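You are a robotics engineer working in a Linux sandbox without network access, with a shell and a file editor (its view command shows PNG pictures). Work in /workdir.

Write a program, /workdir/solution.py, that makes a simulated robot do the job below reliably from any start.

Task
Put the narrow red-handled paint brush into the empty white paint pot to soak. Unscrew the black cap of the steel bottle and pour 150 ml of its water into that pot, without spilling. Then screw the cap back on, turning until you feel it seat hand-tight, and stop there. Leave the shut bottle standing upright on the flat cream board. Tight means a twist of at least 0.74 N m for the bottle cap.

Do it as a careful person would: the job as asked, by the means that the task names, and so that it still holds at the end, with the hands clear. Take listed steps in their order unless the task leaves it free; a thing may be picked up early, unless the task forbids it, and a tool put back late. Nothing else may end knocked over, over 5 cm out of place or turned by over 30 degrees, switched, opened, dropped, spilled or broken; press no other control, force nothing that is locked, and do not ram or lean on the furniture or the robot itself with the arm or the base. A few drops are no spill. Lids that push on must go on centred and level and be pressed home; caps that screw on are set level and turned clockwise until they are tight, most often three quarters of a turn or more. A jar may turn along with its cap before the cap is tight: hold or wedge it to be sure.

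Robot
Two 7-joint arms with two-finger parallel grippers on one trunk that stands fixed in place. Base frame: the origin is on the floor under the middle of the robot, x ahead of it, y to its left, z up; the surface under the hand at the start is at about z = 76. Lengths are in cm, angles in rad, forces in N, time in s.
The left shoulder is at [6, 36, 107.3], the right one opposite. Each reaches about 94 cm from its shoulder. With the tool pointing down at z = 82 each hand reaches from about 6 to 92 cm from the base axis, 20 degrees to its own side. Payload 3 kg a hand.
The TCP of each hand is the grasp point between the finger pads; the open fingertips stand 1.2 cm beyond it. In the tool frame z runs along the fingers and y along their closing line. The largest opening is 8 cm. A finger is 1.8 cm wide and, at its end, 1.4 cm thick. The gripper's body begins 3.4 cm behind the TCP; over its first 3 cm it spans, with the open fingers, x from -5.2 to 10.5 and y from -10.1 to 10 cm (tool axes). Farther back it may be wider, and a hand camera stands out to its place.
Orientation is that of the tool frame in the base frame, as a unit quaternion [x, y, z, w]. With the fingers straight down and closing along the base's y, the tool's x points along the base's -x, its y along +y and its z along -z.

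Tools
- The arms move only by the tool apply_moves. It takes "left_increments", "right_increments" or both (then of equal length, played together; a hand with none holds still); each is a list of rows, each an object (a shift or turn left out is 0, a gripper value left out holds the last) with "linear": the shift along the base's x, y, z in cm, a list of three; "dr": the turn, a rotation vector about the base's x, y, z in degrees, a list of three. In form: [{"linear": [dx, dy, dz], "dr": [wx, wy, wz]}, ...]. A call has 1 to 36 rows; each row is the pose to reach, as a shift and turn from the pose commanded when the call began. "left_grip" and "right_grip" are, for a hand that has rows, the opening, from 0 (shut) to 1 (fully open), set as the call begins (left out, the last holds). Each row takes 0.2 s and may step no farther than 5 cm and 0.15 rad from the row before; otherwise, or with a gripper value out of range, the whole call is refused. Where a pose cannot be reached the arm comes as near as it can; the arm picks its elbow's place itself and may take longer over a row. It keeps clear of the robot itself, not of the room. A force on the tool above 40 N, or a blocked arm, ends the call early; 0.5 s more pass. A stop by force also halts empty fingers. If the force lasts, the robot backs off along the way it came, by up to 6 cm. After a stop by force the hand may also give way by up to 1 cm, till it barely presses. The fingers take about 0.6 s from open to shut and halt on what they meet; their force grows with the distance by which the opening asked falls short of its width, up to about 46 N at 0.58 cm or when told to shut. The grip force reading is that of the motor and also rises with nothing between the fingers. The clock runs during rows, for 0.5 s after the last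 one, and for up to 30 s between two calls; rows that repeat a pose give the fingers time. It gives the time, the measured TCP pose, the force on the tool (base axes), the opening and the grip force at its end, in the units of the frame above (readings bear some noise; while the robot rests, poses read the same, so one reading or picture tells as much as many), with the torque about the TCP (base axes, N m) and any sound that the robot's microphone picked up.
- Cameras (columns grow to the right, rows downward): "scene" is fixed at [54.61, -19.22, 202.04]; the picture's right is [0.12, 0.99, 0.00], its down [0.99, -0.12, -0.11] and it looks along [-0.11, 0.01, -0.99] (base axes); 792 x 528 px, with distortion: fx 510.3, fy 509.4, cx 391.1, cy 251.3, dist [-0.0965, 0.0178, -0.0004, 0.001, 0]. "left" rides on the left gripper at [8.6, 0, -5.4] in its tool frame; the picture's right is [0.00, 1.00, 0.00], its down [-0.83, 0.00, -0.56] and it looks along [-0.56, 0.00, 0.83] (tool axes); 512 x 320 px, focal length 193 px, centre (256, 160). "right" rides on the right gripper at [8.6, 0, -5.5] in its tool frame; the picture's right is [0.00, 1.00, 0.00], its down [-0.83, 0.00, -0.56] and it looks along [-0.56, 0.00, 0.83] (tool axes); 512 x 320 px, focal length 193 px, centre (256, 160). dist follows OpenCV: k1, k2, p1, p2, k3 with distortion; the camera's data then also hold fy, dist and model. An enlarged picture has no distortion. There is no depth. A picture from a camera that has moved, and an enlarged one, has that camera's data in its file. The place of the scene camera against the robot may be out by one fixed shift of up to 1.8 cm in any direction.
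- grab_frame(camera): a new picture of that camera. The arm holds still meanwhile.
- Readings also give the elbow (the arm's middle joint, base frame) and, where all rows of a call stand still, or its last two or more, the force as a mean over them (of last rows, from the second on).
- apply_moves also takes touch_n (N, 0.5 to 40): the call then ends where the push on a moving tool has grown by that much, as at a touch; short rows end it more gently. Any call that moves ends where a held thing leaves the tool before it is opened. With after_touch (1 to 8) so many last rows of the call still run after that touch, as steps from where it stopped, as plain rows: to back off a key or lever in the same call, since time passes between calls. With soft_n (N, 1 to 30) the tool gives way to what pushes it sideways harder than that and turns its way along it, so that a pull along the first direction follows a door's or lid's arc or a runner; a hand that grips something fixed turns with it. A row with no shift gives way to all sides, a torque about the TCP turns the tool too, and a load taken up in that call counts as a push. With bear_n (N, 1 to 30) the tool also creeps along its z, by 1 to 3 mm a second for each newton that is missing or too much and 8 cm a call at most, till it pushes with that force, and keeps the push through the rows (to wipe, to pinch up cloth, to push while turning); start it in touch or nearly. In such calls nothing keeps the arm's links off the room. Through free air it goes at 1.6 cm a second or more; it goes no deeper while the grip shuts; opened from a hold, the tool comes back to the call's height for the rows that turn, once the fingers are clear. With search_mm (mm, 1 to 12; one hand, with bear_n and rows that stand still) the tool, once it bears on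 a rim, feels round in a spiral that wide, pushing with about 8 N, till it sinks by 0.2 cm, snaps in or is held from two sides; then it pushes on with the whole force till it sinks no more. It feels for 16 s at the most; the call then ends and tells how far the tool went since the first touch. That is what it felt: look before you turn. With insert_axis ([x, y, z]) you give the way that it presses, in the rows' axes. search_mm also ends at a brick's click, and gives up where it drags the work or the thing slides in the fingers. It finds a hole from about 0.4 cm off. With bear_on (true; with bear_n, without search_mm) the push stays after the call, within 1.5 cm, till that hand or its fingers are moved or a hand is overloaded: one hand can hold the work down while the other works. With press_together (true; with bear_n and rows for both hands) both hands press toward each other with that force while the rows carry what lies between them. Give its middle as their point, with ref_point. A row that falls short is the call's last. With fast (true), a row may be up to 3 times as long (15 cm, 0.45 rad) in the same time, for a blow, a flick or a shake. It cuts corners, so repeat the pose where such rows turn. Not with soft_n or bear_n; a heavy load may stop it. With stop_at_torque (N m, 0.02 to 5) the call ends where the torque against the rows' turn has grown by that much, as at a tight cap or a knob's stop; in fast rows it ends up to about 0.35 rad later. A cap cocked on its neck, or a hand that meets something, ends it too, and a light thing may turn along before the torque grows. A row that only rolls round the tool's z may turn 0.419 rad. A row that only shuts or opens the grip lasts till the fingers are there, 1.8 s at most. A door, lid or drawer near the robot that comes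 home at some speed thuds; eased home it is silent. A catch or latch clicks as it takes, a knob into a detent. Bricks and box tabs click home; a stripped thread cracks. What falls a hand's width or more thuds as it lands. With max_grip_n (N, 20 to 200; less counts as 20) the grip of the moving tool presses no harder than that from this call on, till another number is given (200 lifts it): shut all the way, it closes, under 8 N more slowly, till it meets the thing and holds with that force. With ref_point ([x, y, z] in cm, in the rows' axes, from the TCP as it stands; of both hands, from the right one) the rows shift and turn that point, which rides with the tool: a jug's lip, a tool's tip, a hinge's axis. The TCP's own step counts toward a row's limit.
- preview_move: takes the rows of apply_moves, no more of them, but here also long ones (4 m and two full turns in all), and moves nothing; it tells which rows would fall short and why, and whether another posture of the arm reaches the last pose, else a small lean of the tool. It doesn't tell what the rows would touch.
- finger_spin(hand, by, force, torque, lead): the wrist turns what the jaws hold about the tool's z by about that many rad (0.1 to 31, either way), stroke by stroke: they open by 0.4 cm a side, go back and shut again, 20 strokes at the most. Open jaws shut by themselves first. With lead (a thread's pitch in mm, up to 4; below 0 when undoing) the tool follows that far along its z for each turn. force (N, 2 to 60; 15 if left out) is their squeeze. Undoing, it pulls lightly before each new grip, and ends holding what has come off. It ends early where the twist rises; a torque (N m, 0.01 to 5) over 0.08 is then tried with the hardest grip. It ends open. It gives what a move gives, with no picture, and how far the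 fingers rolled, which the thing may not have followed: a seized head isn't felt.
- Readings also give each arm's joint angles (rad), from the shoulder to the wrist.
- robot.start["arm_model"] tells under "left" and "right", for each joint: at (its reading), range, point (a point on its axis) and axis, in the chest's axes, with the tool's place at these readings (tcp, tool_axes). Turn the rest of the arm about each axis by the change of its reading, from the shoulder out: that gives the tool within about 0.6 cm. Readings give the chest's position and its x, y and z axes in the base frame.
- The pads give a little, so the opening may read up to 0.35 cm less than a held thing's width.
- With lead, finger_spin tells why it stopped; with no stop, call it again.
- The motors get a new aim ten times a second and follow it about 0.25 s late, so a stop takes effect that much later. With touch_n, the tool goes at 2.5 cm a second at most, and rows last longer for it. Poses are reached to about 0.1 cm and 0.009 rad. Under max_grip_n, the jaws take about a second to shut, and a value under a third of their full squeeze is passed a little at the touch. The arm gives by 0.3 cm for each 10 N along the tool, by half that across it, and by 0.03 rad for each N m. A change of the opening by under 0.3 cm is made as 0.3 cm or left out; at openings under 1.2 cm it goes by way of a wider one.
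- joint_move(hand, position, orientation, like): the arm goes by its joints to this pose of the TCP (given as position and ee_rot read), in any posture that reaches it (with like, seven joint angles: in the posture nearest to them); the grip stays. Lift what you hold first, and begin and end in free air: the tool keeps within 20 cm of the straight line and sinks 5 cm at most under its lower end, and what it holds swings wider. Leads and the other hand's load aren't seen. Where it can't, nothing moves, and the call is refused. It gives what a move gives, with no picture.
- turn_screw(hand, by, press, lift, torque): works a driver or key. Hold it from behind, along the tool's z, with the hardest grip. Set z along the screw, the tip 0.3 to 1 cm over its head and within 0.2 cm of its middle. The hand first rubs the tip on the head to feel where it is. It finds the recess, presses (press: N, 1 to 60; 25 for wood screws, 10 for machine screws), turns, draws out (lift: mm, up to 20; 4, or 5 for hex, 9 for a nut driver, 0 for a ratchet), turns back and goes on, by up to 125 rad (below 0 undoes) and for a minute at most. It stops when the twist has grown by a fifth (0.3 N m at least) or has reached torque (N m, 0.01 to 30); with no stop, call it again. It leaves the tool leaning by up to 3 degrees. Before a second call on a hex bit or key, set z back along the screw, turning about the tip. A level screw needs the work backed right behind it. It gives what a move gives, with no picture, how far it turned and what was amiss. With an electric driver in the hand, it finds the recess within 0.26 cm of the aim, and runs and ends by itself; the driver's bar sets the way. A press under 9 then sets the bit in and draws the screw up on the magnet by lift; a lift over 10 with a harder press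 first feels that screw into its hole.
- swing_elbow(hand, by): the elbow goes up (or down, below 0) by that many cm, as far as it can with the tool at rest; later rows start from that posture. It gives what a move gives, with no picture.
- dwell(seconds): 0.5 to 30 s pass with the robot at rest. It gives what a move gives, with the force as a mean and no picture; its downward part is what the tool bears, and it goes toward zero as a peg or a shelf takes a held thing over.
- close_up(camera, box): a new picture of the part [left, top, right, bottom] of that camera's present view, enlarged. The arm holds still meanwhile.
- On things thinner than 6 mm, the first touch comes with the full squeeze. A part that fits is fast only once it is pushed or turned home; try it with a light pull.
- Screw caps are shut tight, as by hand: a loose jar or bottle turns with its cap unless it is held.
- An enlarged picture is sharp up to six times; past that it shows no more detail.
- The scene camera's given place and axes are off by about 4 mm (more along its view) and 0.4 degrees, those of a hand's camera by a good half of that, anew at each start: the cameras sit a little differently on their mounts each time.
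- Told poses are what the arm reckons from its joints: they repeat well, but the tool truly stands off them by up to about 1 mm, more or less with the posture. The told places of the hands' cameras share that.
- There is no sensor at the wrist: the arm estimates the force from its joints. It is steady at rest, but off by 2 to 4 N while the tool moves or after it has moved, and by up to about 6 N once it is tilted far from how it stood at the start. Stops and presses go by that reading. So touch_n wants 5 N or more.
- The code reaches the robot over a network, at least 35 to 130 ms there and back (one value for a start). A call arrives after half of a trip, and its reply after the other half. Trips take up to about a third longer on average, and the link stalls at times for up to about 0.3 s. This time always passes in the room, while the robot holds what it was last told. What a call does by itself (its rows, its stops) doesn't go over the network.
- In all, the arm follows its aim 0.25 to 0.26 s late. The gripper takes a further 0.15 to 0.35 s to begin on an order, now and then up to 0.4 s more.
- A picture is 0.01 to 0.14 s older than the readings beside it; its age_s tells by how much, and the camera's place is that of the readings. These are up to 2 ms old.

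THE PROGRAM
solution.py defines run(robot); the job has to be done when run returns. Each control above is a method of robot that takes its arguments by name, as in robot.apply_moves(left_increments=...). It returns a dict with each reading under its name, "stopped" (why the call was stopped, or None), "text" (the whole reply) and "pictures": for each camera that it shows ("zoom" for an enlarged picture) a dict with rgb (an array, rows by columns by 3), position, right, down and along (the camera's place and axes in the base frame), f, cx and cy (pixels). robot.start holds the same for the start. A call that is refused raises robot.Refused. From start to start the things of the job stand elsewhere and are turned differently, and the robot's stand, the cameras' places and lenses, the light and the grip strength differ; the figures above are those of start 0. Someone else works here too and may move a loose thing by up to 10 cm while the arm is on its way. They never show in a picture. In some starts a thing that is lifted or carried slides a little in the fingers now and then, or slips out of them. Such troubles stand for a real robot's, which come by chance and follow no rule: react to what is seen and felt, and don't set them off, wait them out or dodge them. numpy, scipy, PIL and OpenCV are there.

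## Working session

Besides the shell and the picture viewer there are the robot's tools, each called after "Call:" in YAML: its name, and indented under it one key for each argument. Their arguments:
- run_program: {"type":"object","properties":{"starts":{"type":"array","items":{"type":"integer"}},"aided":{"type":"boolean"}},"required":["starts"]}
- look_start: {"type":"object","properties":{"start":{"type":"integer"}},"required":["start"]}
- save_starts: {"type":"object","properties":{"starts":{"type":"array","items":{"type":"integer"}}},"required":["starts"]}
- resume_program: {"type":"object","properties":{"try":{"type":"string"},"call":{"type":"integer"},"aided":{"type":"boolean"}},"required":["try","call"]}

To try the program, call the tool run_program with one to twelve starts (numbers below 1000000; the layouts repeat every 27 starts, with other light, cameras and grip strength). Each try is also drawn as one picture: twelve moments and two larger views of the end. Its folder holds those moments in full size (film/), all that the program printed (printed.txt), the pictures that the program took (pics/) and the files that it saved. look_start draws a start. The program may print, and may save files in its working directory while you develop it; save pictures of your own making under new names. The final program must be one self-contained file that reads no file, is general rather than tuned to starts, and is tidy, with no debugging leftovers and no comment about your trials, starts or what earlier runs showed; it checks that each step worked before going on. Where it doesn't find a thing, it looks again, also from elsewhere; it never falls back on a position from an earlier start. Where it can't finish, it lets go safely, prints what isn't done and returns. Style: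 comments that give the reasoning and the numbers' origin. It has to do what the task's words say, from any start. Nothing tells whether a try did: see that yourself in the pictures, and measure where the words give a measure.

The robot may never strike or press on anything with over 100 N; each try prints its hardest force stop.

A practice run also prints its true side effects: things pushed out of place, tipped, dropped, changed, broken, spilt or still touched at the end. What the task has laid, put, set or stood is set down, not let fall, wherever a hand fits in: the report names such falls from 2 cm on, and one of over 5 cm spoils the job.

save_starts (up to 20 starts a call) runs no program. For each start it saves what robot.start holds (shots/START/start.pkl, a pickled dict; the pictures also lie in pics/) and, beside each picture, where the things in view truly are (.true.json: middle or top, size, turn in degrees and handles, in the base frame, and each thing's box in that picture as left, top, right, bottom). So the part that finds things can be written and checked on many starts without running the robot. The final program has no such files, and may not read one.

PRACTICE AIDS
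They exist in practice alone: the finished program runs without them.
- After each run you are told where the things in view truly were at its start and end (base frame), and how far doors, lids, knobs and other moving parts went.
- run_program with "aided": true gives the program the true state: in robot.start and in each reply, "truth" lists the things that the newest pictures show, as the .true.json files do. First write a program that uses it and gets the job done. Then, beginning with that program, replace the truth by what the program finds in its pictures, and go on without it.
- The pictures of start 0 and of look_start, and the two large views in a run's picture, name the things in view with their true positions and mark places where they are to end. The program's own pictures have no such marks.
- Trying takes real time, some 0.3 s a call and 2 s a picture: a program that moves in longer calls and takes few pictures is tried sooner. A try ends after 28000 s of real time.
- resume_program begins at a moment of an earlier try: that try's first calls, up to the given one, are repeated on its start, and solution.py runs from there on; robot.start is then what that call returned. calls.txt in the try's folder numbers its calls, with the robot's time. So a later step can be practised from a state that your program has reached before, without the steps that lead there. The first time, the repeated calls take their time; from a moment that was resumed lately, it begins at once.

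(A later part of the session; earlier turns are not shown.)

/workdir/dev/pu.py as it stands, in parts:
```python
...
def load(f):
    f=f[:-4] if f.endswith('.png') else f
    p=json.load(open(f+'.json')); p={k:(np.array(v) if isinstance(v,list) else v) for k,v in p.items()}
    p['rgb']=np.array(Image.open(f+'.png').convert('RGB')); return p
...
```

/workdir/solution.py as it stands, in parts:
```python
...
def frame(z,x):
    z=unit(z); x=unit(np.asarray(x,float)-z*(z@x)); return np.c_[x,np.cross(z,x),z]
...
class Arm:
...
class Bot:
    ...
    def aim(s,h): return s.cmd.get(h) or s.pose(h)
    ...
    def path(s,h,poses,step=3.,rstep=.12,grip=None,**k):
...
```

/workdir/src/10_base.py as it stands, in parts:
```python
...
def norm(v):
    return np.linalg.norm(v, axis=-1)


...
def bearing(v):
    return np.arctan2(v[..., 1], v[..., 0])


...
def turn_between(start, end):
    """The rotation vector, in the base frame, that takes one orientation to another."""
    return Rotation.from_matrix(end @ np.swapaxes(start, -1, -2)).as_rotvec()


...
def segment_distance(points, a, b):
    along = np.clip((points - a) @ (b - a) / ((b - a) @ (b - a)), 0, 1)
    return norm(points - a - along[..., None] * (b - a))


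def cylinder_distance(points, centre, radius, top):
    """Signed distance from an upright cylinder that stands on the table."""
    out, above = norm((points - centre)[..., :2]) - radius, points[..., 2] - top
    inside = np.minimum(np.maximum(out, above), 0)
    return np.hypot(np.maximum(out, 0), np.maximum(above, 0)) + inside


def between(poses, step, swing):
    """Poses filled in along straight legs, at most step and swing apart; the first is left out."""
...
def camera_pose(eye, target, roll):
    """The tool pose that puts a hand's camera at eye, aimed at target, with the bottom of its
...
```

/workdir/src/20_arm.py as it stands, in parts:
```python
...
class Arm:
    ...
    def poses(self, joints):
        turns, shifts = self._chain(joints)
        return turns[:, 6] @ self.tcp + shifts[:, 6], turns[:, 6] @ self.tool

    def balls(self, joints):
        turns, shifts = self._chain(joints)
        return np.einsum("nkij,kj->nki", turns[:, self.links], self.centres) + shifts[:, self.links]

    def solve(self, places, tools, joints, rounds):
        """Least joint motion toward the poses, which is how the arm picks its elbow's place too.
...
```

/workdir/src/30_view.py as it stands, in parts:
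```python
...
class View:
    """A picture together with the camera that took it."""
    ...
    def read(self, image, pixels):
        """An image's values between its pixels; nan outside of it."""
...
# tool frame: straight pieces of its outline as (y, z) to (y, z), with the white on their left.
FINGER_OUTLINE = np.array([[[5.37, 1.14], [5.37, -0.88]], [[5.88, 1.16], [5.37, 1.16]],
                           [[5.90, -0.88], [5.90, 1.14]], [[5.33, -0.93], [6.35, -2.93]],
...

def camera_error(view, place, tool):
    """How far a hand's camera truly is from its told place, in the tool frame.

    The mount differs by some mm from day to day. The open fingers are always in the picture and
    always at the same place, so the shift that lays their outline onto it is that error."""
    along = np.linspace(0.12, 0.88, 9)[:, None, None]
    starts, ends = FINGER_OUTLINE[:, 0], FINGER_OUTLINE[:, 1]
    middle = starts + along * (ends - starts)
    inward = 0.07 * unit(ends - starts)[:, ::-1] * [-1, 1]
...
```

```bash
cd /workdir; python3 - <<'E'
s=open('src/30_view.py').read()
a=s.index('FINGER_OUTLINE = np.array'); b=s.index('def camera_error')
s=s[:a]+'''FINGER_OUTLINE = np.array([[[4.90, 0.79], [4.85, -0.77]], [[5.50, 1.01], [5.00, 1.06]],
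                           [[5.43, -0.77], [5.42, 0.78]], [[4.93, -0.81], [6.02, -2.42]],
                           [[6.80, -2.43], [5.75, -0.77]]])


'''+s[b:]
open('src/30_view.py','w').write(s)
E
cat > src/50_hand.py <<'E'
# ------------------------------------------------------------------------------------- hands

class Hand:
    """Commands and readings of one arm."""

    def __init__(self, robot, name, readings):
        self.robot, self.name, self.readings = robot, name, readings
        self.arm = Arm(robot.start, name)
        self.other = None
        self.load = np.zeros((0, 3))       # points of what it holds, in the tool frame
        self.mount = np.zeros(3)           # error of its camera's told place, in the tool frame
        self.aim = self.pose               # rows count from the pose last commanded

    def reading(self, key):
        return np.array(self.readings[f"{self.name}_{key}"], float)

    @property
    def pose(self):
        return self.reading("position"), Rotation.from_quat(self.reading("ee_rot")).as_matrix()

    @property
    def joints(self):
        return self.reading("joint angles")

    @property
    def width(self):
        return float(self.reading("grip_width"))

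    def call(self, control, **arguments):
        reply = getattr(self.robot, control)(**arguments)
        self.readings.update({key: value for key, value in reply.items() if key != "pictures"})
        return reply

    def rows(self, poses, **options):
        """Play poses as rows, 0.2 s each. Tells whether they ran to their end."""
        for first in range(0, len(poses), 36):
            chunk = poses[first:first + 36]
            place, tool = self.aim
            rows = [{"linear": (p - place).tolist(), "dr": np.degrees(turn_between(tool, r)).tolist()}
                    for p, r in chunk]
            reply = self.call("apply_moves", **{f"{self.name}_increments": rows}, **options)
            place, tool = self.aim = chunk[-1]
            # Under the loads of this job the arm gives by less than 1 cm and 0.08 rad.
            astray = norm(self.pose[0] - place) > 1.0 or norm(turn_between(self.pose[1], tool)) > 0.08
            if reply["stopped"] or astray or "bear_n" in options or "out of reach" in reply["text"]:
                self.aim = self.pose
            if reply["stopped"] or astray:
                return False
        return True

    def glide(self, *poses, step=3.0, swing=0.12, **options):
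        """Go through poses on straight legs, by step and swing to the row."""
        return self.rows(between([self.aim, *poses], step, swing), **options)

    def shift(self, offset, **options):
        return self.glide((self.aim[0] + offset, self.aim[1]), **options)

    def grip(self, opening):
        """Set the opening in cm; asked for 0, the fingers squeeze what they meet at full force."""
        self.rows([self.aim] * 3, **{f"{self.name}_grip": opening / 8.0})
        return self.width

    def wait(self, seconds):
        self.call("dwell", seconds=float(seconds))

    def swing_to(self, joints):
        """Go straight through joint space, in pieces so short that the robot takes no other way."""
        start = self.joints
        count = int(np.ceil(np.abs(joints - start).max() / 0.9 + 1e-6))
        postures = start + np.outer(np.arange(1, count + 1) / count, joints - start)
        for posture, place, tool in zip(postures, *self.arm.poses(postures)):
            try:
                reply = self.call("joint_move", hand=self.name, position=place.tolist(),
                                  orientation=Rotation.from_matrix(tool).as_quat().tolist(),
                                  like=posture.tolist())
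            except self.robot.Refused:
                return False
            self.aim = self.pose
            if reply["stopped"] or np.abs(self.joints - posture).max() > 0.3:
                return False
        return True

    def _view(self, picture):
        view = View(picture)
        view.eye += view.axes.T @ CAMERA_AXES.T @ self.mount
        return view

    def look(self):
        return self._view(self.call("grab_frame", camera=self.name)["pictures"][self.name])

    def zoom(self, point, radius):
        """An enlarged picture that just holds a ball round a point; six times at the most."""
        place, tool = self.pose
        across, down, depth = (tool.T @ (point - place) - CAMERA_PLACE - self.mount) @ CAMERA_AXES
        depth = max(depth, 1.0)
        middle = np.array([256, 160]) + 193 * np.array([across, down]) / depth
        stretch = np.hypot(1, down / depth)              # things look larger off the middle
        half = 5 * np.clip(np.ceil(193 * radius * stretch / depth / 5), 6, 32) * np.array([1.6, 1])
        middle = np.round(np.clip(middle, half, [512, 320] - half))
        box = np.round(np.concatenate([middle - half, middle + half])).astype(int).tolist()
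        return self._view(self.call("close_up", camera=self.name, box=box)["pictures"]["zoom"])

    def hull(self, opening=None):
        """Points on the gripper, its fingers and its load, in the tool frame."""
        half = (self.width if opening is None else opening) / 2
        fingers = [[x, s * (half + out), z] for x in (-0.9, 0.9) for s in (-1, 1)
                   for out, z in ((1.4, 0.2), (2.2, -1.8))]
        return np.vstack([GRIPPER, fingers, self.load])

    def bulk(self, joints=None):
        """Balls, as centres and radii, that cover the arm with its gripper and load."""
        joints = np.atleast_2d(self.joints if joints is None else joints)
        local = np.vstack([[[0, y, -7, 4.6] for y in (-7, -2.4, 2.4, 7)], [8.2, 0, -6.4, 3.2],
                           [[0, y, -1.2, 2.0] for y in (-4.6, 4.6)],
                           np.insert(self.load, 3, 1.0, axis=1)])
        places, tools = self.arm.poses(joints)
        centres = np.concatenate([self.arm.balls(joints),
                                  places[:, None] + local[:, :3] @ np.swapaxes(tools, 1, 2)], 1)
        return centres.reshape(-1, 3), np.tile(np.append(self.arm.radii, local[:, 3]), len(joints))


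E
cat > src/60_plan.py <<'E'
# ---------------------------------------------------------------------------------- planning

CELL = 1.5
GRID = [np.arange(4, 128, CELL), np.arange(-96, 96, CELL), TABLE + np.arange(0, 60, CELL)]
CLUTTER = 13.5        # the tallest other things on the table are the paint tins, at 13.1


class World:
    """What is known of the table: the job's things as simple solids, the rest as a height map."""

    def __init__(self):
        self.pot = self.bottle = self.board = self.brush = None
        self.handle = None                 # tip and end of the brush once it stands in the pot
        self.set_heights(np.full((len(GRID[0]), len(GRID[1])), 27.0))

    def set_heights(self, heights):
        self.heights = heights
        solid = GRID[2] - TABLE <= heights[..., None]
        self.room = (ndimage.distance_transform_edt(~solid) * CELL).astype(np.float32)

    def distance(self, points, skip=()):
        """From each point to the nearest thing that is not named in skip."""
        cells = (points - [axis[0] for axis in GRID]) / CELL
        room = ndimage.map_coordinates(self.room, np.moveaxis(cells, -1, 0), order=1, mode="nearest")
        room = np.minimum(room, cylinder_distance(points, np.array([-12.0, 0, 0]), 8, 250))  # mast
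        if self.pot is not None and "pot" not in skip:
            room = np.minimum(room, cylinder_distance(points, self.pot, POT_RIM, TABLE + POT_HEIGHT))
        if self.handle is not None and "pot" not in skip:
            room = np.minimum(room, segment_distance(points, *self.handle) - 1.3)
        if self.bottle is not None and "bottle" not in skip:
            room = np.minimum(room, cylinder_distance(points, self.bottle, 3.5, self.bottle[2] + CAP_TOP))
        return room


class Planner:
    """Plays motions of one hand through on the models, many alternatives at a time.

    A path is a list of poses joined by straight legs. Each gets a penalty: infinite where it is
    out of reach or hits something, else growing as joint stops and obstacles come near."""

    def __init__(self, hand, world, skip=(), hull=None, other=None, margin=1.0):
        self.hand, self.arm, self.world, self.skip, self.margin = hand, hand.arm, world, skip, margin
        self.hull = hand.hull() if hull is None else hull
        self.other = hand.other.bulk() if other is None else other

    def clearance(self, joints):
        arm = self.arm
        places, tools = arm.poses(joints)
        points = np.concatenate([places[:, None] + self.hull @ np.swapaxes(tools, 1, 2),
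                                 arm.balls(joints)], 1)
        radii = np.append(np.zeros(len(self.hull)), arm.radii + 0.5)
        fore = np.append(np.ones(len(self.hull), bool), arm.links >= 5)
        room = self.world.distance(points, self.skip) - radii
        own = points[:, len(self.hull):][:, arm.links == 1]
        body = np.minimum(cylinder_distance(points[:, fore], arm.shoulder, 9, arm.shoulder[2]),
                          norm(points[:, fore, None] - own[:, None]).min(2) - 8) - radii[fore]
        room = np.minimum(room.min(1), body.min(1))
        centres, sizes = self.other
        if len(sizes):
            squares = ((points ** 2).sum(2)[..., None] + (centres ** 2).sum(1) - 2 * points @ centres.T)
            gaps = np.sqrt(np.maximum(squares, 0)) - sizes - radii[:, None]
            # The robot's own guard wants more room between the arms' links than this job has
            # between the two grippers.
            gaps[:, len(self.hull):] -= 2.0
            room = np.minimum(room, gaps.min((1, 2)))
        return room

    def follow(self, starts, paths):
        """Joints at the end of each path, and its penalty, when begun from the joints given."""
        joints = np.array(np.broadcast_to(starts, (len(paths), 7)))
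        places = np.array([[p for p, _ in path] for path in paths])
        tools = np.array([[r for _, r in path] for path in paths])
        slack, room = np.full(len(paths), 9.0), np.full(len(paths), 99.0)
        place, tool = self.arm.poses(joints)
        for leg in range(places.shape[1]):
            live = np.flatnonzero((slack > 0.05) & (room > self.margin))
            if not len(live):
                break
            shift, spin = places[:, leg] - place, np.zeros((len(paths), 3))
            spin[live] = turn_between(tool[live], tools[live, leg])
            count = int(np.ceil(max(norm(shift[live]).max() / 4, norm(spin).max() / 0.22, 1e-6)))
            for t in np.arange(1, count + 1) / count:
                turned = Rotation.from_rotvec(t * spin[live]).as_matrix() @ tool[live]
                joints[live], error = self.arm.solve((place + t * shift)[live], turned, joints[live], 3)
                near = np.where(error < 0.01, self.arm.slack(joints[live]), 0)
                slack[live] = np.minimum(slack[live], near)
                room[live] = np.minimum(room[live], self.clearance(joints[live]))
                live = live[(slack[live] > 0.05) & (room[live] > self.margin)]
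                if not len(live):
                    break
            place, tool = places[:, leg], tools[:, leg]
        penalty = 4 * np.maximum(0.35 - slack, 0) + 0.4 * np.maximum(self.margin + 2.5 - room, 0)
        return joints, np.where((slack > 0.05) & (room > self.margin), penalty, np.inf)

    def enter(self, paths, costs=0.0, seeds=16, most=40):
        """Ways to go along the paths from any posture, the best first, as tuples of
        (cost, index of the path, joints at its start, joints at its end)."""
        arm, random = self.arm, np.random.default_rng(0)
        index = np.repeat(np.arange(len(paths)), seeds)
        places = np.array([path[0][0] for path in paths])[index]
        tools = np.array([path[0][1] for path in paths])[index]
        # Guesses with the elbow up and the arm turned toward the place, and the present posture.
        joints = random.uniform([-0.5, -0.3, -0.7, 1.4, -2.2, 0.4, -3.2],
                                [0.5, 0.8, 0.7, 2.5, 2.2, 1.9, 1.7], (len(index), 7))
        joints[:, 0] -= arm.side * bearing(places - arm.shoulder) + 0.8 * joints[:, 2]
        joints[::seeds] = self.hand.joints
        near = norm(places - arm.shoulder) < 96
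        if not near.any():
            return []
        joints, error = arm.solve(places[near], tools[near], joints[near], 18)
        good = (error < 0.01) & (arm.slack(joints) > 0.05)
        index, joints = index[near][good], joints[good]
        _, distinct = np.unique(np.column_stack([index, np.round(joints / 0.5)]), axis=0,
                                return_index=True)
        index, joints = index[distinct], joints[distinct]
        if not len(index):
            return []
        ends, penalty = self.follow(joints, [paths[i] for i in index])
        # Twisted upper arms sweep wide, and long ways through joint space take time.
        penalty += (np.broadcast_to(costs, len(paths))[index] + 0.25 * joints[:, 2] ** 2
                    + 0.06 * norm(joints - self.hand.joints))
        order = [k for k in np.argsort(penalty)[:most] if np.isfinite(penalty[k])]
        return [(penalty[k], index[k], joints[k], ends[k]) for k in order]

    def route(self, goal, attempt):
        """Postures that lead to the goal on free straight legs through joint space, or None."""
        start, random = self.hand.joints, np.random.default_rng(attempt)
        ends = self.clearance(np.array([start, goal]))
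        t = np.linspace(0, 1, 17)[1:-1]
        # Near its ends a way need not be freer than the ends themselves are.
        need = np.minimum(4.0, np.minimum(ends[0] - 0.3 + 8 * t, ends[1] - 0.3 + 8 * (1 - t)))

        def free(corners):
            lengths = np.cumsum([0, *norm(np.diff(corners, axis=0))])
            dense = np.linspace(0, 1, int(lengths[-1] / 0.1) + 3)[1:-1]
            way = np.array([np.interp(dense * lengths[-1], lengths, c) for c in corners.T]).T
            return (self.clearance(way) > np.interp(dense, t, need)).all()

        if not attempt and free(np.array([start, goal])):
            return [goal]
        lift = np.array([0, -0.45, 0, -0.2, 0, 0.5, 0])          # raises the hand
        for spread in np.linspace(0.1, 1.0, 250):
            vias = start + np.outer([0.15, 0.85], goal - start) + random.uniform(0, 2 * spread) * lift
            vias += spread * (random.normal(0, 0.5, 7) + random.normal(0, 0.2, (2, 7)))
            vias = np.clip(vias, self.arm.low + 0.1, self.arm.high - 0.1)
            if free(np.vstack([start, vias, goal])):
                return [*vias, goal]
        return None

    def travel(self, goal):
        """Really go to a posture. Tells whether the arm got there."""
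        for attempt in range(4):
            route = self.route(goal, attempt)
            if route is not None and all(self.hand.swing_to(posture) for posture in route):
                return True
        return False


E
cat > dev/log.py <<'E'
# ---- dev logging
_call=Hand.call
_N=[0]
def _logged(self,control,**a):
    try: r=_call(self,control,**a)
    except self.robot.Refused as e:
        print('REFUSED',control,self.name,e); raise
    _N[0]+=1; h=self.name
    if control not in('grab_frame','close_up'):
        extra=[l for l in r['text'].split('\n') if not l.startswith(('left_','right_','chest','time','left joints','right joints','stops so far'))]
        print(f"#{_N[0]} {control[:5]} t{r.get('time')} {h[0]}",r.get(h+'_position'),'F',r.get(h+'_ft_force'),'M',r.get(h+'_moment'),'w',r.get(h+'_grip_width'),'q',np.round(r.get(h+'_joint angles'),2).tolist(),*(extra and ['!!']+extra))
    return r
Hand.call=_logged
def truth(readings): return {t['name']:t for t in readings.get('truth',[])}
E
cat > dev/e6.py <<'E'
import pickle
def run(robot):
    rd=dict(robot.start); L,R=Hand(robot,'left',rd),Hand(robot,'right',rd); L.other,R.other=R,L; W=World()
    out={'start':{k:v for k,v in robot.start.items() if k!='pictures'},'pics':[]}; T=truth(rd)
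    for h in (L,R):
        s=h.arm.side
        paths=[[camera_pose(np.array([36,36*s,130.]),np.array([53,12*s,76.]),-s*0.6)]]
        P=Planner(h,W); ways=P.enter(paths); print(ways[0]); print(P.travel(ways[0][2]))
    for c in('left','right','scene'):
        r=robot.grab_frame(camera=c); T.update(truth(r)); out['pics'].append((c,r['pictures'][c]))
    out['rd']={k:v for k,v in rd.items() if k!='pictures'}; out['T']=T
    pickle.dump(out,open('survey.pkl','wb'))
E
cat > dev/build.sh <<'E'
#!/bin/bash
cd /workdir; cat src/*.py "$@" > solution.py; python3 -c "import ast;ast.parse(open('solution.py').read())"; wc -l solution.py
E
chmod +x dev/build.sh; dev/build.sh dev/log.py dev/e6.py
```

```text
613 solution.py
```

Call:
run_program:
  starts: [0,4,5,15]
  aided: true

```text
start 0: the program crashed; ended at 0 s after 0 calls; force stops 0; side effects: none; picture: runs/010_start0/film.png
truly, at the start (base frame, cm): narrow paint brush middle [29.3, 7.4, 76.7], turned 105.0 degrees; paint pot middle [54.7, 7.4, 82.0], turned 52.0 degrees; steel bottle middle [31.7, -15.2, 87.9], turned 153.0 degrees; sample board middle [69.8, -47.2, 76.6], turned 106.0 degrees; bottle cap middle [31.1, -14.9, 100.5], turned 153.0 degrees; wide paint brush middle [85.9, 25.2, 76.7], turned -86.0 degrees
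truly, at the end (base frame, cm): narrow paint brush middle [29.3, 7.4, 76.7], turned 105.0 degrees; paint pot middle [54.7, 7.4, 82.0], turned 52.0 degrees; steel bottle middle [31.7, -15.2, 87.9], turned 153.0 degrees; sample board middle [69.8, -47.2, 76.6], turned 106.0 degrees; bottle cap middle [31.1, -14.9, 100.5], turned 153.0 degrees; wide paint brush middle [85.9, 25.2, 76.7], turned -86.0 degrees
Traceback (most recent call last):
  File "solution.py", line 609, in run
    P=Planner(h,W); ways=P.enter(paths); print(ways[0]); print(P.travel(ways[0][2]))
                                               ~~~~^^^
IndexError: list index out of range

start 4: the program crashed; ended at 0 s after 0 calls; force stops 0; side effects: none; picture: runs/010_start4/film.png
truly, at the start (base frame, cm): narrow paint brush middle [82.2, -1.6, 76.7], turned 161.0 degrees; paint pot middle [87.4, -25.3, 82.0], turned 18.0 degrees; steel bottle middle [69.2, -30.5, 87.9], turned 38.0 degrees; sample board middle [79.2, -62.8, 76.6], turned -35.0 degrees; bottle cap middle [69.7, -30.1, 100.5], turned 38.0 degrees
truly, at the end (base frame, cm): narrow paint brush middle [82.2, -1.6, 76.7], turned 161.0 degrees; paint pot middle [87.4, -25.3, 82.0], turned 18.0 degrees; steel bottle middle [69.2, -30.5, 87.9], turned 38.0 degrees; sample board middle [79.2, -62.8, 76.6], turned -35.0 degrees; bottle cap middle [69.7, -30.1, 100.5], turned 38.0 degrees
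Traceback (most recent call last):
  File "solution.py", line 609, in run
    P=Planner(h,W); ways=P.enter(paths); print(ways[0]); print(P.travel(ways[0][2]))
                                               ~~~~^^^
IndexError: list index out of range

start 5: the program crashed; ended at 0 s after 0 calls; force stops 0; side effects: none; picture: runs/010_start5/film.png
truly, at the start (base frame, cm): narrow paint brush middle [29.8, -1.5, 76.7], turned 7.0 degrees; paint pot middle [55.5, 13.8, 82.0], turned -60.0 degrees; steel bottle middle [49.5, -14.0, 87.9], turned 73.0 degrees; sample board middle [43.8, -36.6, 76.6], turned -110.0 degrees; bottle cap middle [49.7, -13.4, 100.5], turned 73.0 degrees
truly, at the end (base frame, cm): narrow paint brush middle [29.8, -1.5, 76.7], turned 7.0 degrees; paint pot middle [55.5, 13.8, 82.0], turned -60.0 degrees; steel bottle middle [49.5, -14.0, 87.9], turned 73.0 degrees; sample board middle [43.8, -36.6, 76.6], turned -110.0 degrees; bottle cap middle [49.7, -13.4, 100.5], turned 73.0 degrees
Traceback (most recent call last):
  File "solution.py", line 609, in run
    P=Planner(h,W); ways=P.enter(paths); print(ways[0]); print(P.travel(ways[0][2]))
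                                               ~~~~^^^
IndexError: list index out of range

start 15: the program crashed; ended at 0 s after 0 calls; force stops 0; side effects: none; picture: runs/010_start15/film.png
truly, at the start (base frame, cm): narrow paint brush middle [42.7, 23.6, 76.7], turned -152.0 degrees; paint pot middle [56.8, 7.0, 82.0], turned 162.0 degrees; steel bottle middle [22.8, -3.6, 87.9], turned 56.0 degrees; sample board middle [45.9, -21.2, 76.6], turned -97.0 degrees; tin lid middle [54.0, 48.0, 88.8], turned -75.0 degrees; bottle cap middle [23.2, -3.1, 100.5], turned 56.0 degrees
truly, at the end (base frame, cm): narrow paint brush middle [42.7, 23.6, 76.7], turned -152.0 degrees; paint pot middle [56.8, 7.0, 82.0], turned 162.0 degrees; steel bottle middle [22.8, -3.6, 87.9], turned 56.0 degrees; sample board middle [45.9, -21.2, 76.6], turned -97.0 degrees; tin lid middle [54.0, 48.0, 88.8], turned -75.0 degrees; bottle cap middle [23.2, -3.1, 100.5], turned 56.0 degrees
Traceback (most recent call last):
  File "solution.py", line 609, in run
    P=Planner(h,W); ways=P.enter(paths); print(ways[0]); print(P.travel(ways[0][2]))
                                               ~~~~^^^
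IndexError: list index out of range
```

```bash
cd /workdir; ls; wc -l src/*.py dev/*.py; ls runs | tail -20
```

```text
dev
pics
runs
shots
solution.py
src
start0
  133 src/10_base.py
   86 src/20_arm.py
   89 src/30_view.py
  121 src/50_hand.py
  158 src/60_plan.py
   16 dev/e1.py
   19 dev/e2.py
   16 dev/e3.py
   22 dev/e4.py
   35 dev/e5.py
   12 dev/e6.py
   81 dev/lib0.py
   14 dev/log.py
   21 dev/lst.py
   22 dev/pu.py
   12 dev/sheet.py
  857 total
003_start5
004_start5
005_start5
006_start5
007_start5
008_start5
009_start5
010_start0
010_start15
010_start4
010_start5
```

```bash
cd /workdir; cat src/10_base.py src/20_arm.py
```

```text
"""Put the red brush into the pot, pour 150 ml from the bottle, shut it and stand it on the board.

One hand holds the bottle from the side and pours by rolling its wrist. The other works the cap
from above and, during the pour, reads the water level in the pot with its camera. Every thing
is found in pictures and looked at again just before it is touched; every motion is first played
through on a model of the arms and the table. Lengths are in cm, angles in rad, forces in N.
"""
import cv2
import numpy as np
from scipy import ndimage, optimize
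from scipy.spatial.transform import Rotation

UP = np.array([0.0, 0.0, 1.0])
FLAT = np.array([1.0, 1.0, 0.0])
TABLE = 76.0

# Shapes of the things, measured in rectified close-ups. Heights count from a thing's foot.
BOARD_HALF = np.array([10.0, 14.0])
BOARD_TOP = 1.2
POT_HEIGHT, POT_RIM, POT_FOOT = 12.0, 6.72, 5.65     # outer radii at the rim and at the foot
POT_FLOOR, POT_FLOOR_RADIUS = 0.5, 5.4
BOTTLE_RADIUS, SHOULDER = 3.28, 17.5
NECK_RADIUS, NECK_FOOT, MOUTH, BORE = 2.08, 19.5, 23.8, 1.85
CAP_RADIUS, CAP_FOOT, CAP_BAND, CAP_TOP = 2.55, 22.2, 24.3, 26.8
LUG_REACH = 3.8                                      # a thin loop stands out of the cap's band
# Along the brush, from its middle toward the bristles.
BRUSH_HALF, FERRULE, BRISTLES = 10.85, 1.8, 5.2
BRUSH_LEVEL = 0.75                                   # height of its axis as it lies
HANDLE_WIDTH = ([-10.85, -9.0, -7.0, -2.0, 0.0, 1.8], [0.55, 0.9, 1.0, 0.78, 1.1, 1.25])  # halves

# A hand's camera in the tool frame: its place and, as columns, its right, down and along.
CAMERA_PLACE = np.array([8.6, 0.0, -5.4])
CAMERA_AXES = np.array([[0.0, -0.827, -0.562], [1.0, 0.0, 0.0], [0.0, -0.562, 0.827]])


class GiveUp(Exception):
    """A step cannot be done."""


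# ---------------------------------------------------------------------------------- geometry

def norm(v):
    return np.linalg.norm(v, axis=-1)


def unit(v):
    v = np.asarray(v, float)
    return v / np.maximum(norm(v), 1e-9)[..., None]


def heading(angle):
    angle = np.asarray(angle, float)
    return np.stack([np.cos(angle), np.sin(angle), 0 * angle], -1)


def bearing(v):
    return np.arctan2(v[..., 1], v[..., 0])


def wrap(angle):
    return (angle + np.pi) % (2 * np.pi) - np.pi


def turn(axis, angle):
    return Rotation.from_rotvec(np.asarray(axis, float) * angle).as_matrix()


def turn_between(start, end):
    """The rotation vector, in the base frame, that takes one orientation to another."""
    return Rotation.from_matrix(end @ np.swapaxes(start, -1, -2)).as_rotvec()


def frame(z, x):
    """The orientation with this z axis and with its x axis as near to the given one as can be."""
    z = unit(z)
    x = unit(x - z * (z @ x))
    return np.column_stack([x, np.cross(z, x), z])


def sideways(angle):
    """Tool level and pointing along a bearing, camera on top."""
    return frame(heading(angle), UP)


def downward(angle):
    """Tool straight down, its camera looking along a bearing."""
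    return frame(-UP, -heading(angle))


def on_table(xy, height=0.0):
    return np.array([xy[0], xy[1], TABLE + height])


def circle(count):
    return heading(np.arange(count) * 2 * np.pi / count)


def mesh(*axes):
    return np.stack(np.meshgrid(*axes, indexing="ij"), -1).reshape(-1, len(axes))


def segment_distance(points, a, b):
    along = np.clip((points - a) @ (b - a) / ((b - a) @ (b - a)), 0, 1)
    return norm(points - a - along[..., None] * (b - a))


def cylinder_distance(points, centre, radius, top):
    """Signed distance from an upright cylinder that stands on the table."""
    out, above = norm((points - centre)[..., :2]) - radius, points[..., 2] - top
    inside = np.minimum(np.maximum(out, above), 0)
    return np.hypot(np.maximum(out, 0), np.maximum(above, 0)) + inside


def between(poses, step, swing):
    """Poses filled in along straight legs, at most step and swing apart; the first is left out."""
    filled = []
    for (p0, r0), (p1, r1) in zip(poses, poses[1:]):
        spin = turn_between(r0, r1)
        count = int(np.ceil(max(norm(p1 - p0) / step, norm(spin) / swing, 1e-6)))
        filled += [(p0 + (p1 - p0) * t, turn(spin, t) @ r0) for t in np.arange(1, count + 1) / count]
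    return filled


def camera_pose(eye, target, roll):
    """The tool pose that puts a hand's camera at eye, aimed at target, with the bottom of its
    picture toward the bearing roll."""
    along = unit(target - eye)
    right = unit(np.cross(heading(roll) - 0.3 * UP, along))
    tool = np.column_stack([right, np.cross(along, right), along]) @ CAMERA_AXES.T
    tool = Rotation.from_matrix(tool).as_matrix()
    return eye - tool @ CAMERA_PLACE, tool


# -------------------------------------------------------------------------------- kinematics

def box_shell(low, high, spacing=2.6):
    axes = [np.linspace(a, b, int(np.ceil((b - a) / spacing)) + 1) for a, b in zip(low, high)]
    points = mesh(*axes)
    return points[(np.isclose(points, low) | np.isclose(points, high)).any(1)]


# The gripper's body and its camera as points in the tool frame, from the robot's description.
GRIPPER = np.vstack([box_shell([-5.2, -10.2, -10.4], [3.4, 10.2, -3.4], 3.5),
                     box_shell([5.5, -2.0, -9.5], [10.6, 2.0, -3.4], 4.0)])


class Arm:
    """Kinematics and bulk of one arm, for many postures at once."""

    def __init__(self, start, name):
        model = start["arm_model"][name]
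        chest, axes = np.array(start["chest position"]), np.array(start["chest axes"])
        self.side = 1 if name == "left" else -1
        self.home = np.array(model["at"])
        self.low, self.high = np.array(model["range"]).T
        self.pivots = chest + np.array(model["point"]) @ axes
        self.axes = unit(np.array(model["axis"]) @ axes)
        self.tcp = chest + np.array(model["tcp"]) @ axes
        self.tool = Rotation.from_matrix((np.array(model["tool_axes"]) @ axes).T).as_matrix()
        self.skews = np.array([np.cross(np.eye(3), axis) for axis in self.axes])
        self.shoulder = self.pivots[0]
        self.links, self.centres, self.radii = map(np.array, zip(*self._balls()))

    def _balls(self):
        """(link, centre, radius) of balls that cover the links as the pictures show them."""
        shoulder, _, upper, elbow, wrist = self.pivots[:5]
        forearm = self.axes[4] * np.sign(self.axes[4] @ (elbow - wrist))
        inward = -self.side * self.axes[5]          # the forearm's thin half runs on this side
        balls = [(1, shoulder + t * (upper - shoulder), 7.0) for t in (0.0, 0.35, 0.7)]
        balls += [(2, elbow + s * self.axes[3], 6.8) for s in (-5, 5)]
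        balls += [(4, wrist + s * forearm, 6.0) for s in (22, 29, 36)]
        balls += [(4, wrist + s * forearm + 7.5 * inward, 5.0) for s in (0, 6, 12, 18)]
        balls += [(5, wrist, 5.5)]
        balls += [(6, self.tcp + self.tool @ [0, 0, z], 4.8) for z in (-13, -17, -21, -25)]
        balls += [(6, self.tcp + self.tool @ [4.2, y, -13], 3.3) for y in (-4.2, 4.2)]
        return balls

    def _chain(self, joints):
        angles = (joints - self.home)[:, :, None, None]
        steps = (np.eye(3) + np.sin(angles) * self.skews
                 + (1 - np.cos(angles)) * (self.skews @ self.skews))
        shifts = self.pivots - np.einsum("nkij,kj->nki", steps, self.pivots)
        for k in range(1, 7):
            shifts[:, k] = shifts[:, k - 1] + np.einsum("nij,nj->ni", steps[:, k - 1], shifts[:, k])
            steps[:, k] = steps[:, k - 1] @ steps[:, k]
        return steps, shifts

    def poses(self, joints):
        turns, shifts = self._chain(joints)
        return turns[:, 6] @ self.tcp + shifts[:, 6], turns[:, 6] @ self.tool

    def balls(self, joints):
        turns, shifts = self._chain(joints)
        return np.einsum("nkij,kj->nki", turns[:, self.links], self.centres) + shifts[:, self.links]

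    def solve(self, places, tools, joints, rounds):
        """Least joint motion toward the poses, which is how the arm picks its elbow's place too.
        Gives the joints and what is left of the error, with 30 cm weighing as much as 1 rad."""
        for left in range(rounds, -1, -1):
            turns, shifts = self._chain(joints)
            place = turns[:, 6] @ self.tcp + shifts[:, 6]
            error = np.hstack([(places - place) / 30, turn_between(turns[:, 6] @ self.tool, tools)])
            if not left:
                return joints, norm(error)
            pivots = np.einsum("nkij,kj->nki", turns, self.pivots) + shifts
            axes = np.einsum("nkij,kj->nki", turns, self.axes)
            rates = np.concatenate([np.cross(axes, place[:, None] - pivots) / 30, axes], 2)
            damped = np.swapaxes(rates, 1, 2) @ rates + 1e-3 * np.eye(6)
            step = (rates @ np.linalg.solve(damped, error[..., None]))[..., 0]
            step *= np.minimum(1, 0.45 / (np.abs(step).max(1, keepdims=True) + 1e-9))
            joints = np.clip(joints + step, self.low, self.high)

    def slack(self, joints):
        """How far the nearest joint is from its stop. The elbow is straight at 0.47 rad, where
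        the arm can neither reach on nor feel forces, so that counts as a stop too."""
        stops = np.minimum(joints - self.low, self.high - joints).min(-1)
        return np.minimum(stops, (joints[..., 3] - 0.47) / 2)
```

```bash
cd /workdir; cat src/30_view.py src/50_hand.py
```

```text
# ---------------------------------------------------------------------------------- pictures

class View:
    """A picture together with the camera that took it."""

    def __init__(self, picture, shift=0.0):
        self.rgb = np.asarray(picture["rgb"], np.float32)
        self.eye = np.asarray(picture["position"], float) + shift
        self.axes = unit([picture["right"], picture["down"], picture["along"]])
        self.focal = np.array([picture["f"], picture.get("fy", picture["f"])], float)
        self.centre = np.array([picture["cx"], picture["cy"]], float) - 0.5
        self.lens = picture.get("dist")
        self.size = np.array(self.rgb.shape[1::-1])
        self.hidden = np.zeros(self.rgb.shape[:2], np.uint8)     # pixels that show the robot

    def project(self, points):
        """Column and row of each point; far outside the picture for those behind the camera."""
        local = (np.asarray(points, float) - self.eye) @ self.axes.T
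        x, y = np.moveaxis(local[..., :2] / np.maximum(local[..., 2:], 1e-3), -1, 0)
        if self.lens is not None:
            k1, k2, p1, p2, k3 = self.lens
            r2 = np.minimum(x * x + y * y, 1.5)
            gain = 1 + r2 * (k1 + r2 * (k2 + r2 * k3))
            x, y = (x * gain + 2 * p1 * x * y + p2 * (r2 + 2 * x * x),
                    y * gain + 2 * p2 * x * y + p1 * (r2 + 2 * y * y))
        pixels = np.stack([x, y], -1) * self.focal + self.centre
        return np.where(local[..., 2:] > 0.5, np.clip(pixels, -9e3, 9e3), -9e3)

    def read(self, image, pixels):
        """An image's values between its pixels; nan outside of it."""
        flat = pixels.reshape(-1, 2).astype(np.float32)
        padded = np.resize(flat, (len(flat) // 1024 + 1, 1024, 2))
        values = cv2.remap(image, padded, None, cv2.INTER_LINEAR,
                           borderMode=cv2.BORDER_CONSTANT, borderValue=(np.nan,) * 4)
        values = values.reshape(-1, *image.shape[2:])[:len(flat)]
        return values.reshape(pixels.shape[:-1] + image.shape[2:])

    def sample(self, image, points):
        return self.read(image, self.project(points))

    def scale(self, point):
        """Pixels to the cm at a point."""
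        return self.focal[0] / max((point - self.eye) @ self.axes[2], 1.0)

    def paint(self, mask, points, value=1):
        """Fill the outline of a convex body, given by points on it, into a mask."""
        pixels = self.project(points)
        pixels = pixels[pixels[:, 0] > -9e3]
        if len(pixels) >= 3:
            cv2.fillConvexPoly(mask, cv2.convexHull(np.round(pixels).astype(np.int32)), value)


# The white side of an open finger, which faces the hand's camera from the plane x = 0.9 of the
# tool frame: straight pieces of its outline as (y, z) to (y, z), with the white on their left.
FINGER_OUTLINE = np.array([[[4.90, 0.79], [4.85, -0.77]], [[5.50, 1.01], [5.00, 1.06]],
                           [[5.43, -0.77], [5.42, 0.78]], [[4.93, -0.81], [6.02, -2.42]],
                           [[6.80, -2.43], [5.75, -0.77]]])


def camera_error(view, place, tool):
    """How far a hand's camera truly is from its told place, in the tool frame.

    The mount differs by some mm from day to day. The open fingers are always in the picture and
    always at the same place, so the shift that lays their outline onto it is that error."""
    along = np.linspace(0.12, 0.88, 9)[:, None, None]
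    starts, ends = FINGER_OUTLINE[:, 0], FINGER_OUTLINE[:, 1]
    middle = starts + along * (ends - starts)
    inward = 0.07 * unit(ends - starts)[:, ::-1] * [-1, 1]

    def both_fingers(points):
        points = np.insert(points.reshape(-1, 2), 0, 0.9, axis=1)
        return place + np.vstack([points, points * [1, -1, 1]]) @ tool.T

    inner, outer = both_fingers(middle + inward), both_fingers(middle - inward)
    grey = np.log(cv2.GaussianBlur(view.rgb.mean(2), (0, 0), 0.8) + 10)

    def contrast(errors):
        moved = (errors @ tool.T)[:, None]
        step = view.sample(grey, inner - moved) - view.sample(grey, outer - moved)
        return np.nan_to_num(np.tanh(step)).mean(1)

    best = np.zeros(3)
    for span, count in ((0.9, 19), (0.1, 11)):
        errors = best + mesh(*[np.linspace(-span, span, count)] * 3)
        scores = contrast(errors)
        best = errors[scores.argmax()]
    return best, scores.max()


# ------------------------------------------------------------------------------------- hands

class Hand:
    """Commands and readings of one arm."""

    def __init__(self, robot, name, readings):
        self.robot, self.name, self.readings = robot, name, readings
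        self.arm = Arm(robot.start, name)
        self.other = None
        self.load = np.zeros((0, 3))       # points of what it holds, in the tool frame
        self.mount = np.zeros(3)           # error of its camera's told place, in the tool frame
        self.aim = self.pose               # rows count from the pose last commanded

    def reading(self, key):
        return np.array(self.readings[f"{self.name}_{key}"], float)

    @property
    def pose(self):
        return self.reading("position"), Rotation.from_quat(self.reading("ee_rot")).as_matrix()

    @property
    def joints(self):
        return self.reading("joint angles")

    @property
    def width(self):
        return float(self.reading("grip_width"))

    def call(self, control, **arguments):
        reply = getattr(self.robot, control)(**arguments)
        self.readings.update({key: value for key, value in reply.items() if key != "pictures"})
        return reply

    def rows(self, poses, **options):
        """Play poses as rows, 0.2 s each. Tells whether they ran to their end."""
        for first in range(0, len(poses), 36):
            chunk = poses[first:first + 36]
            place, tool = self.aim
            rows = [{"linear": (p - place).tolist(), "dr": np.degrees(turn_between(tool, r)).tolist()}
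                    for p, r in chunk]
            reply = self.call("apply_moves", **{f"{self.name}_increments": rows}, **options)
            place, tool = self.aim = chunk[-1]
            # Under the loads of this job the arm gives by less than 1 cm and 0.08 rad.
            astray = norm(self.pose[0] - place) > 1.0 or norm(turn_between(self.pose[1], tool)) > 0.08
            if reply["stopped"] or astray or "bear_n" in options or "out of reach" in reply["text"]:
                self.aim = self.pose
            if reply["stopped"] or astray:
                return False
        return True

    def glide(self, *poses, step=3.0, swing=0.12, **options):
        """Go through poses on straight legs, by step and swing to the row."""
        return self.rows(between([self.aim, *poses], step, swing), **options)

    def shift(self, offset, **options):
        return self.glide((self.aim[0] + offset, self.aim[1]), **options)

    def grip(self, opening):
        """Set the opening in cm; asked for 0, the fingers squeeze what they meet at full force."""
        self.rows([self.aim] * 3, **{f"{self.name}_grip": opening / 8.0})
        return self.width

    def wait(self, seconds):
        self.call("dwell", seconds=float(seconds))

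    def swing_to(self, joints):
        """Go straight through joint space, in pieces so short that the robot takes no other way."""
        start = self.joints
        count = int(np.ceil(np.abs(joints - start).max() / 0.9 + 1e-6))
        postures = start + np.outer(np.arange(1, count + 1) / count, joints - start)
        for posture, place, tool in zip(postures, *self.arm.poses(postures)):
            try:
                reply = self.call("joint_move", hand=self.name, position=place.tolist(),
                                  orientation=Rotation.from_matrix(tool).as_quat().tolist(),
                                  like=posture.tolist())
            except self.robot.Refused:
                return False
            self.aim = self.pose
            if reply["stopped"] or np.abs(self.joints - posture).max() > 0.3:
                return False
        return True

    def _view(self, picture):
        view = View(picture)
        view.eye += view.axes.T @ CAMERA_AXES.T @ self.mount
        return view

    def look(self):
        return self._view(self.call("grab_frame", camera=self.name)["pictures"][self.name])

    def zoom(self, point, radius):
        """An enlarged picture that just holds a ball round a point; six times at the most."""
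        place, tool = self.pose
        across, down, depth = (tool.T @ (point - place) - CAMERA_PLACE - self.mount) @ CAMERA_AXES
        depth = max(depth, 1.0)
        middle = np.array([256, 160]) + 193 * np.array([across, down]) / depth
        stretch = np.hypot(1, down / depth)              # things look larger off the middle
        half = 5 * np.clip(np.ceil(193 * radius * stretch / depth / 5), 6, 32) * np.array([1.6, 1])
        middle = np.round(np.clip(middle, half, [512, 320] - half))
        box = np.round(np.concatenate([middle - half, middle + half])).astype(int).tolist()
        return self._view(self.call("close_up", camera=self.name, box=box)["pictures"]["zoom"])

    def hull(self, opening=None):
        """Points on the gripper, its fingers and its load, in the tool frame."""
        half = (self.width if opening is None else opening) / 2
        fingers = [[x, s * (half + out), z] for x in (-0.9, 0.9) for s in (-1, 1)
                   for out, z in ((1.4, 0.2), (2.2, -1.8))]
        return np.vstack([GRIPPER, fingers, self.load])

    def bulk(self, joints=None):
        """Balls, as centres and radii, that cover the arm with its gripper and load."""
        joints = np.atleast_2d(self.joints if joints is None else joints)
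        local = np.vstack([[[0, y, -7, 4.6] for y in (-7, -2.4, 2.4, 7)], [8.2, 0, -6.4, 3.2],
                           [[0, y, -1.2, 2.0] for y in (-4.6, 4.6)],
                           np.insert(self.load, 3, 1.0, axis=1)])
        places, tools = self.arm.poses(joints)
        centres = np.concatenate([self.arm.balls(joints),
                                  places[:, None] + local[:, :3] @ np.swapaxes(tools, 1, 2)], 1)
        return centres.reshape(-1, 3), np.tile(np.append(self.arm.radii, local[:, 3]), len(joints))
```

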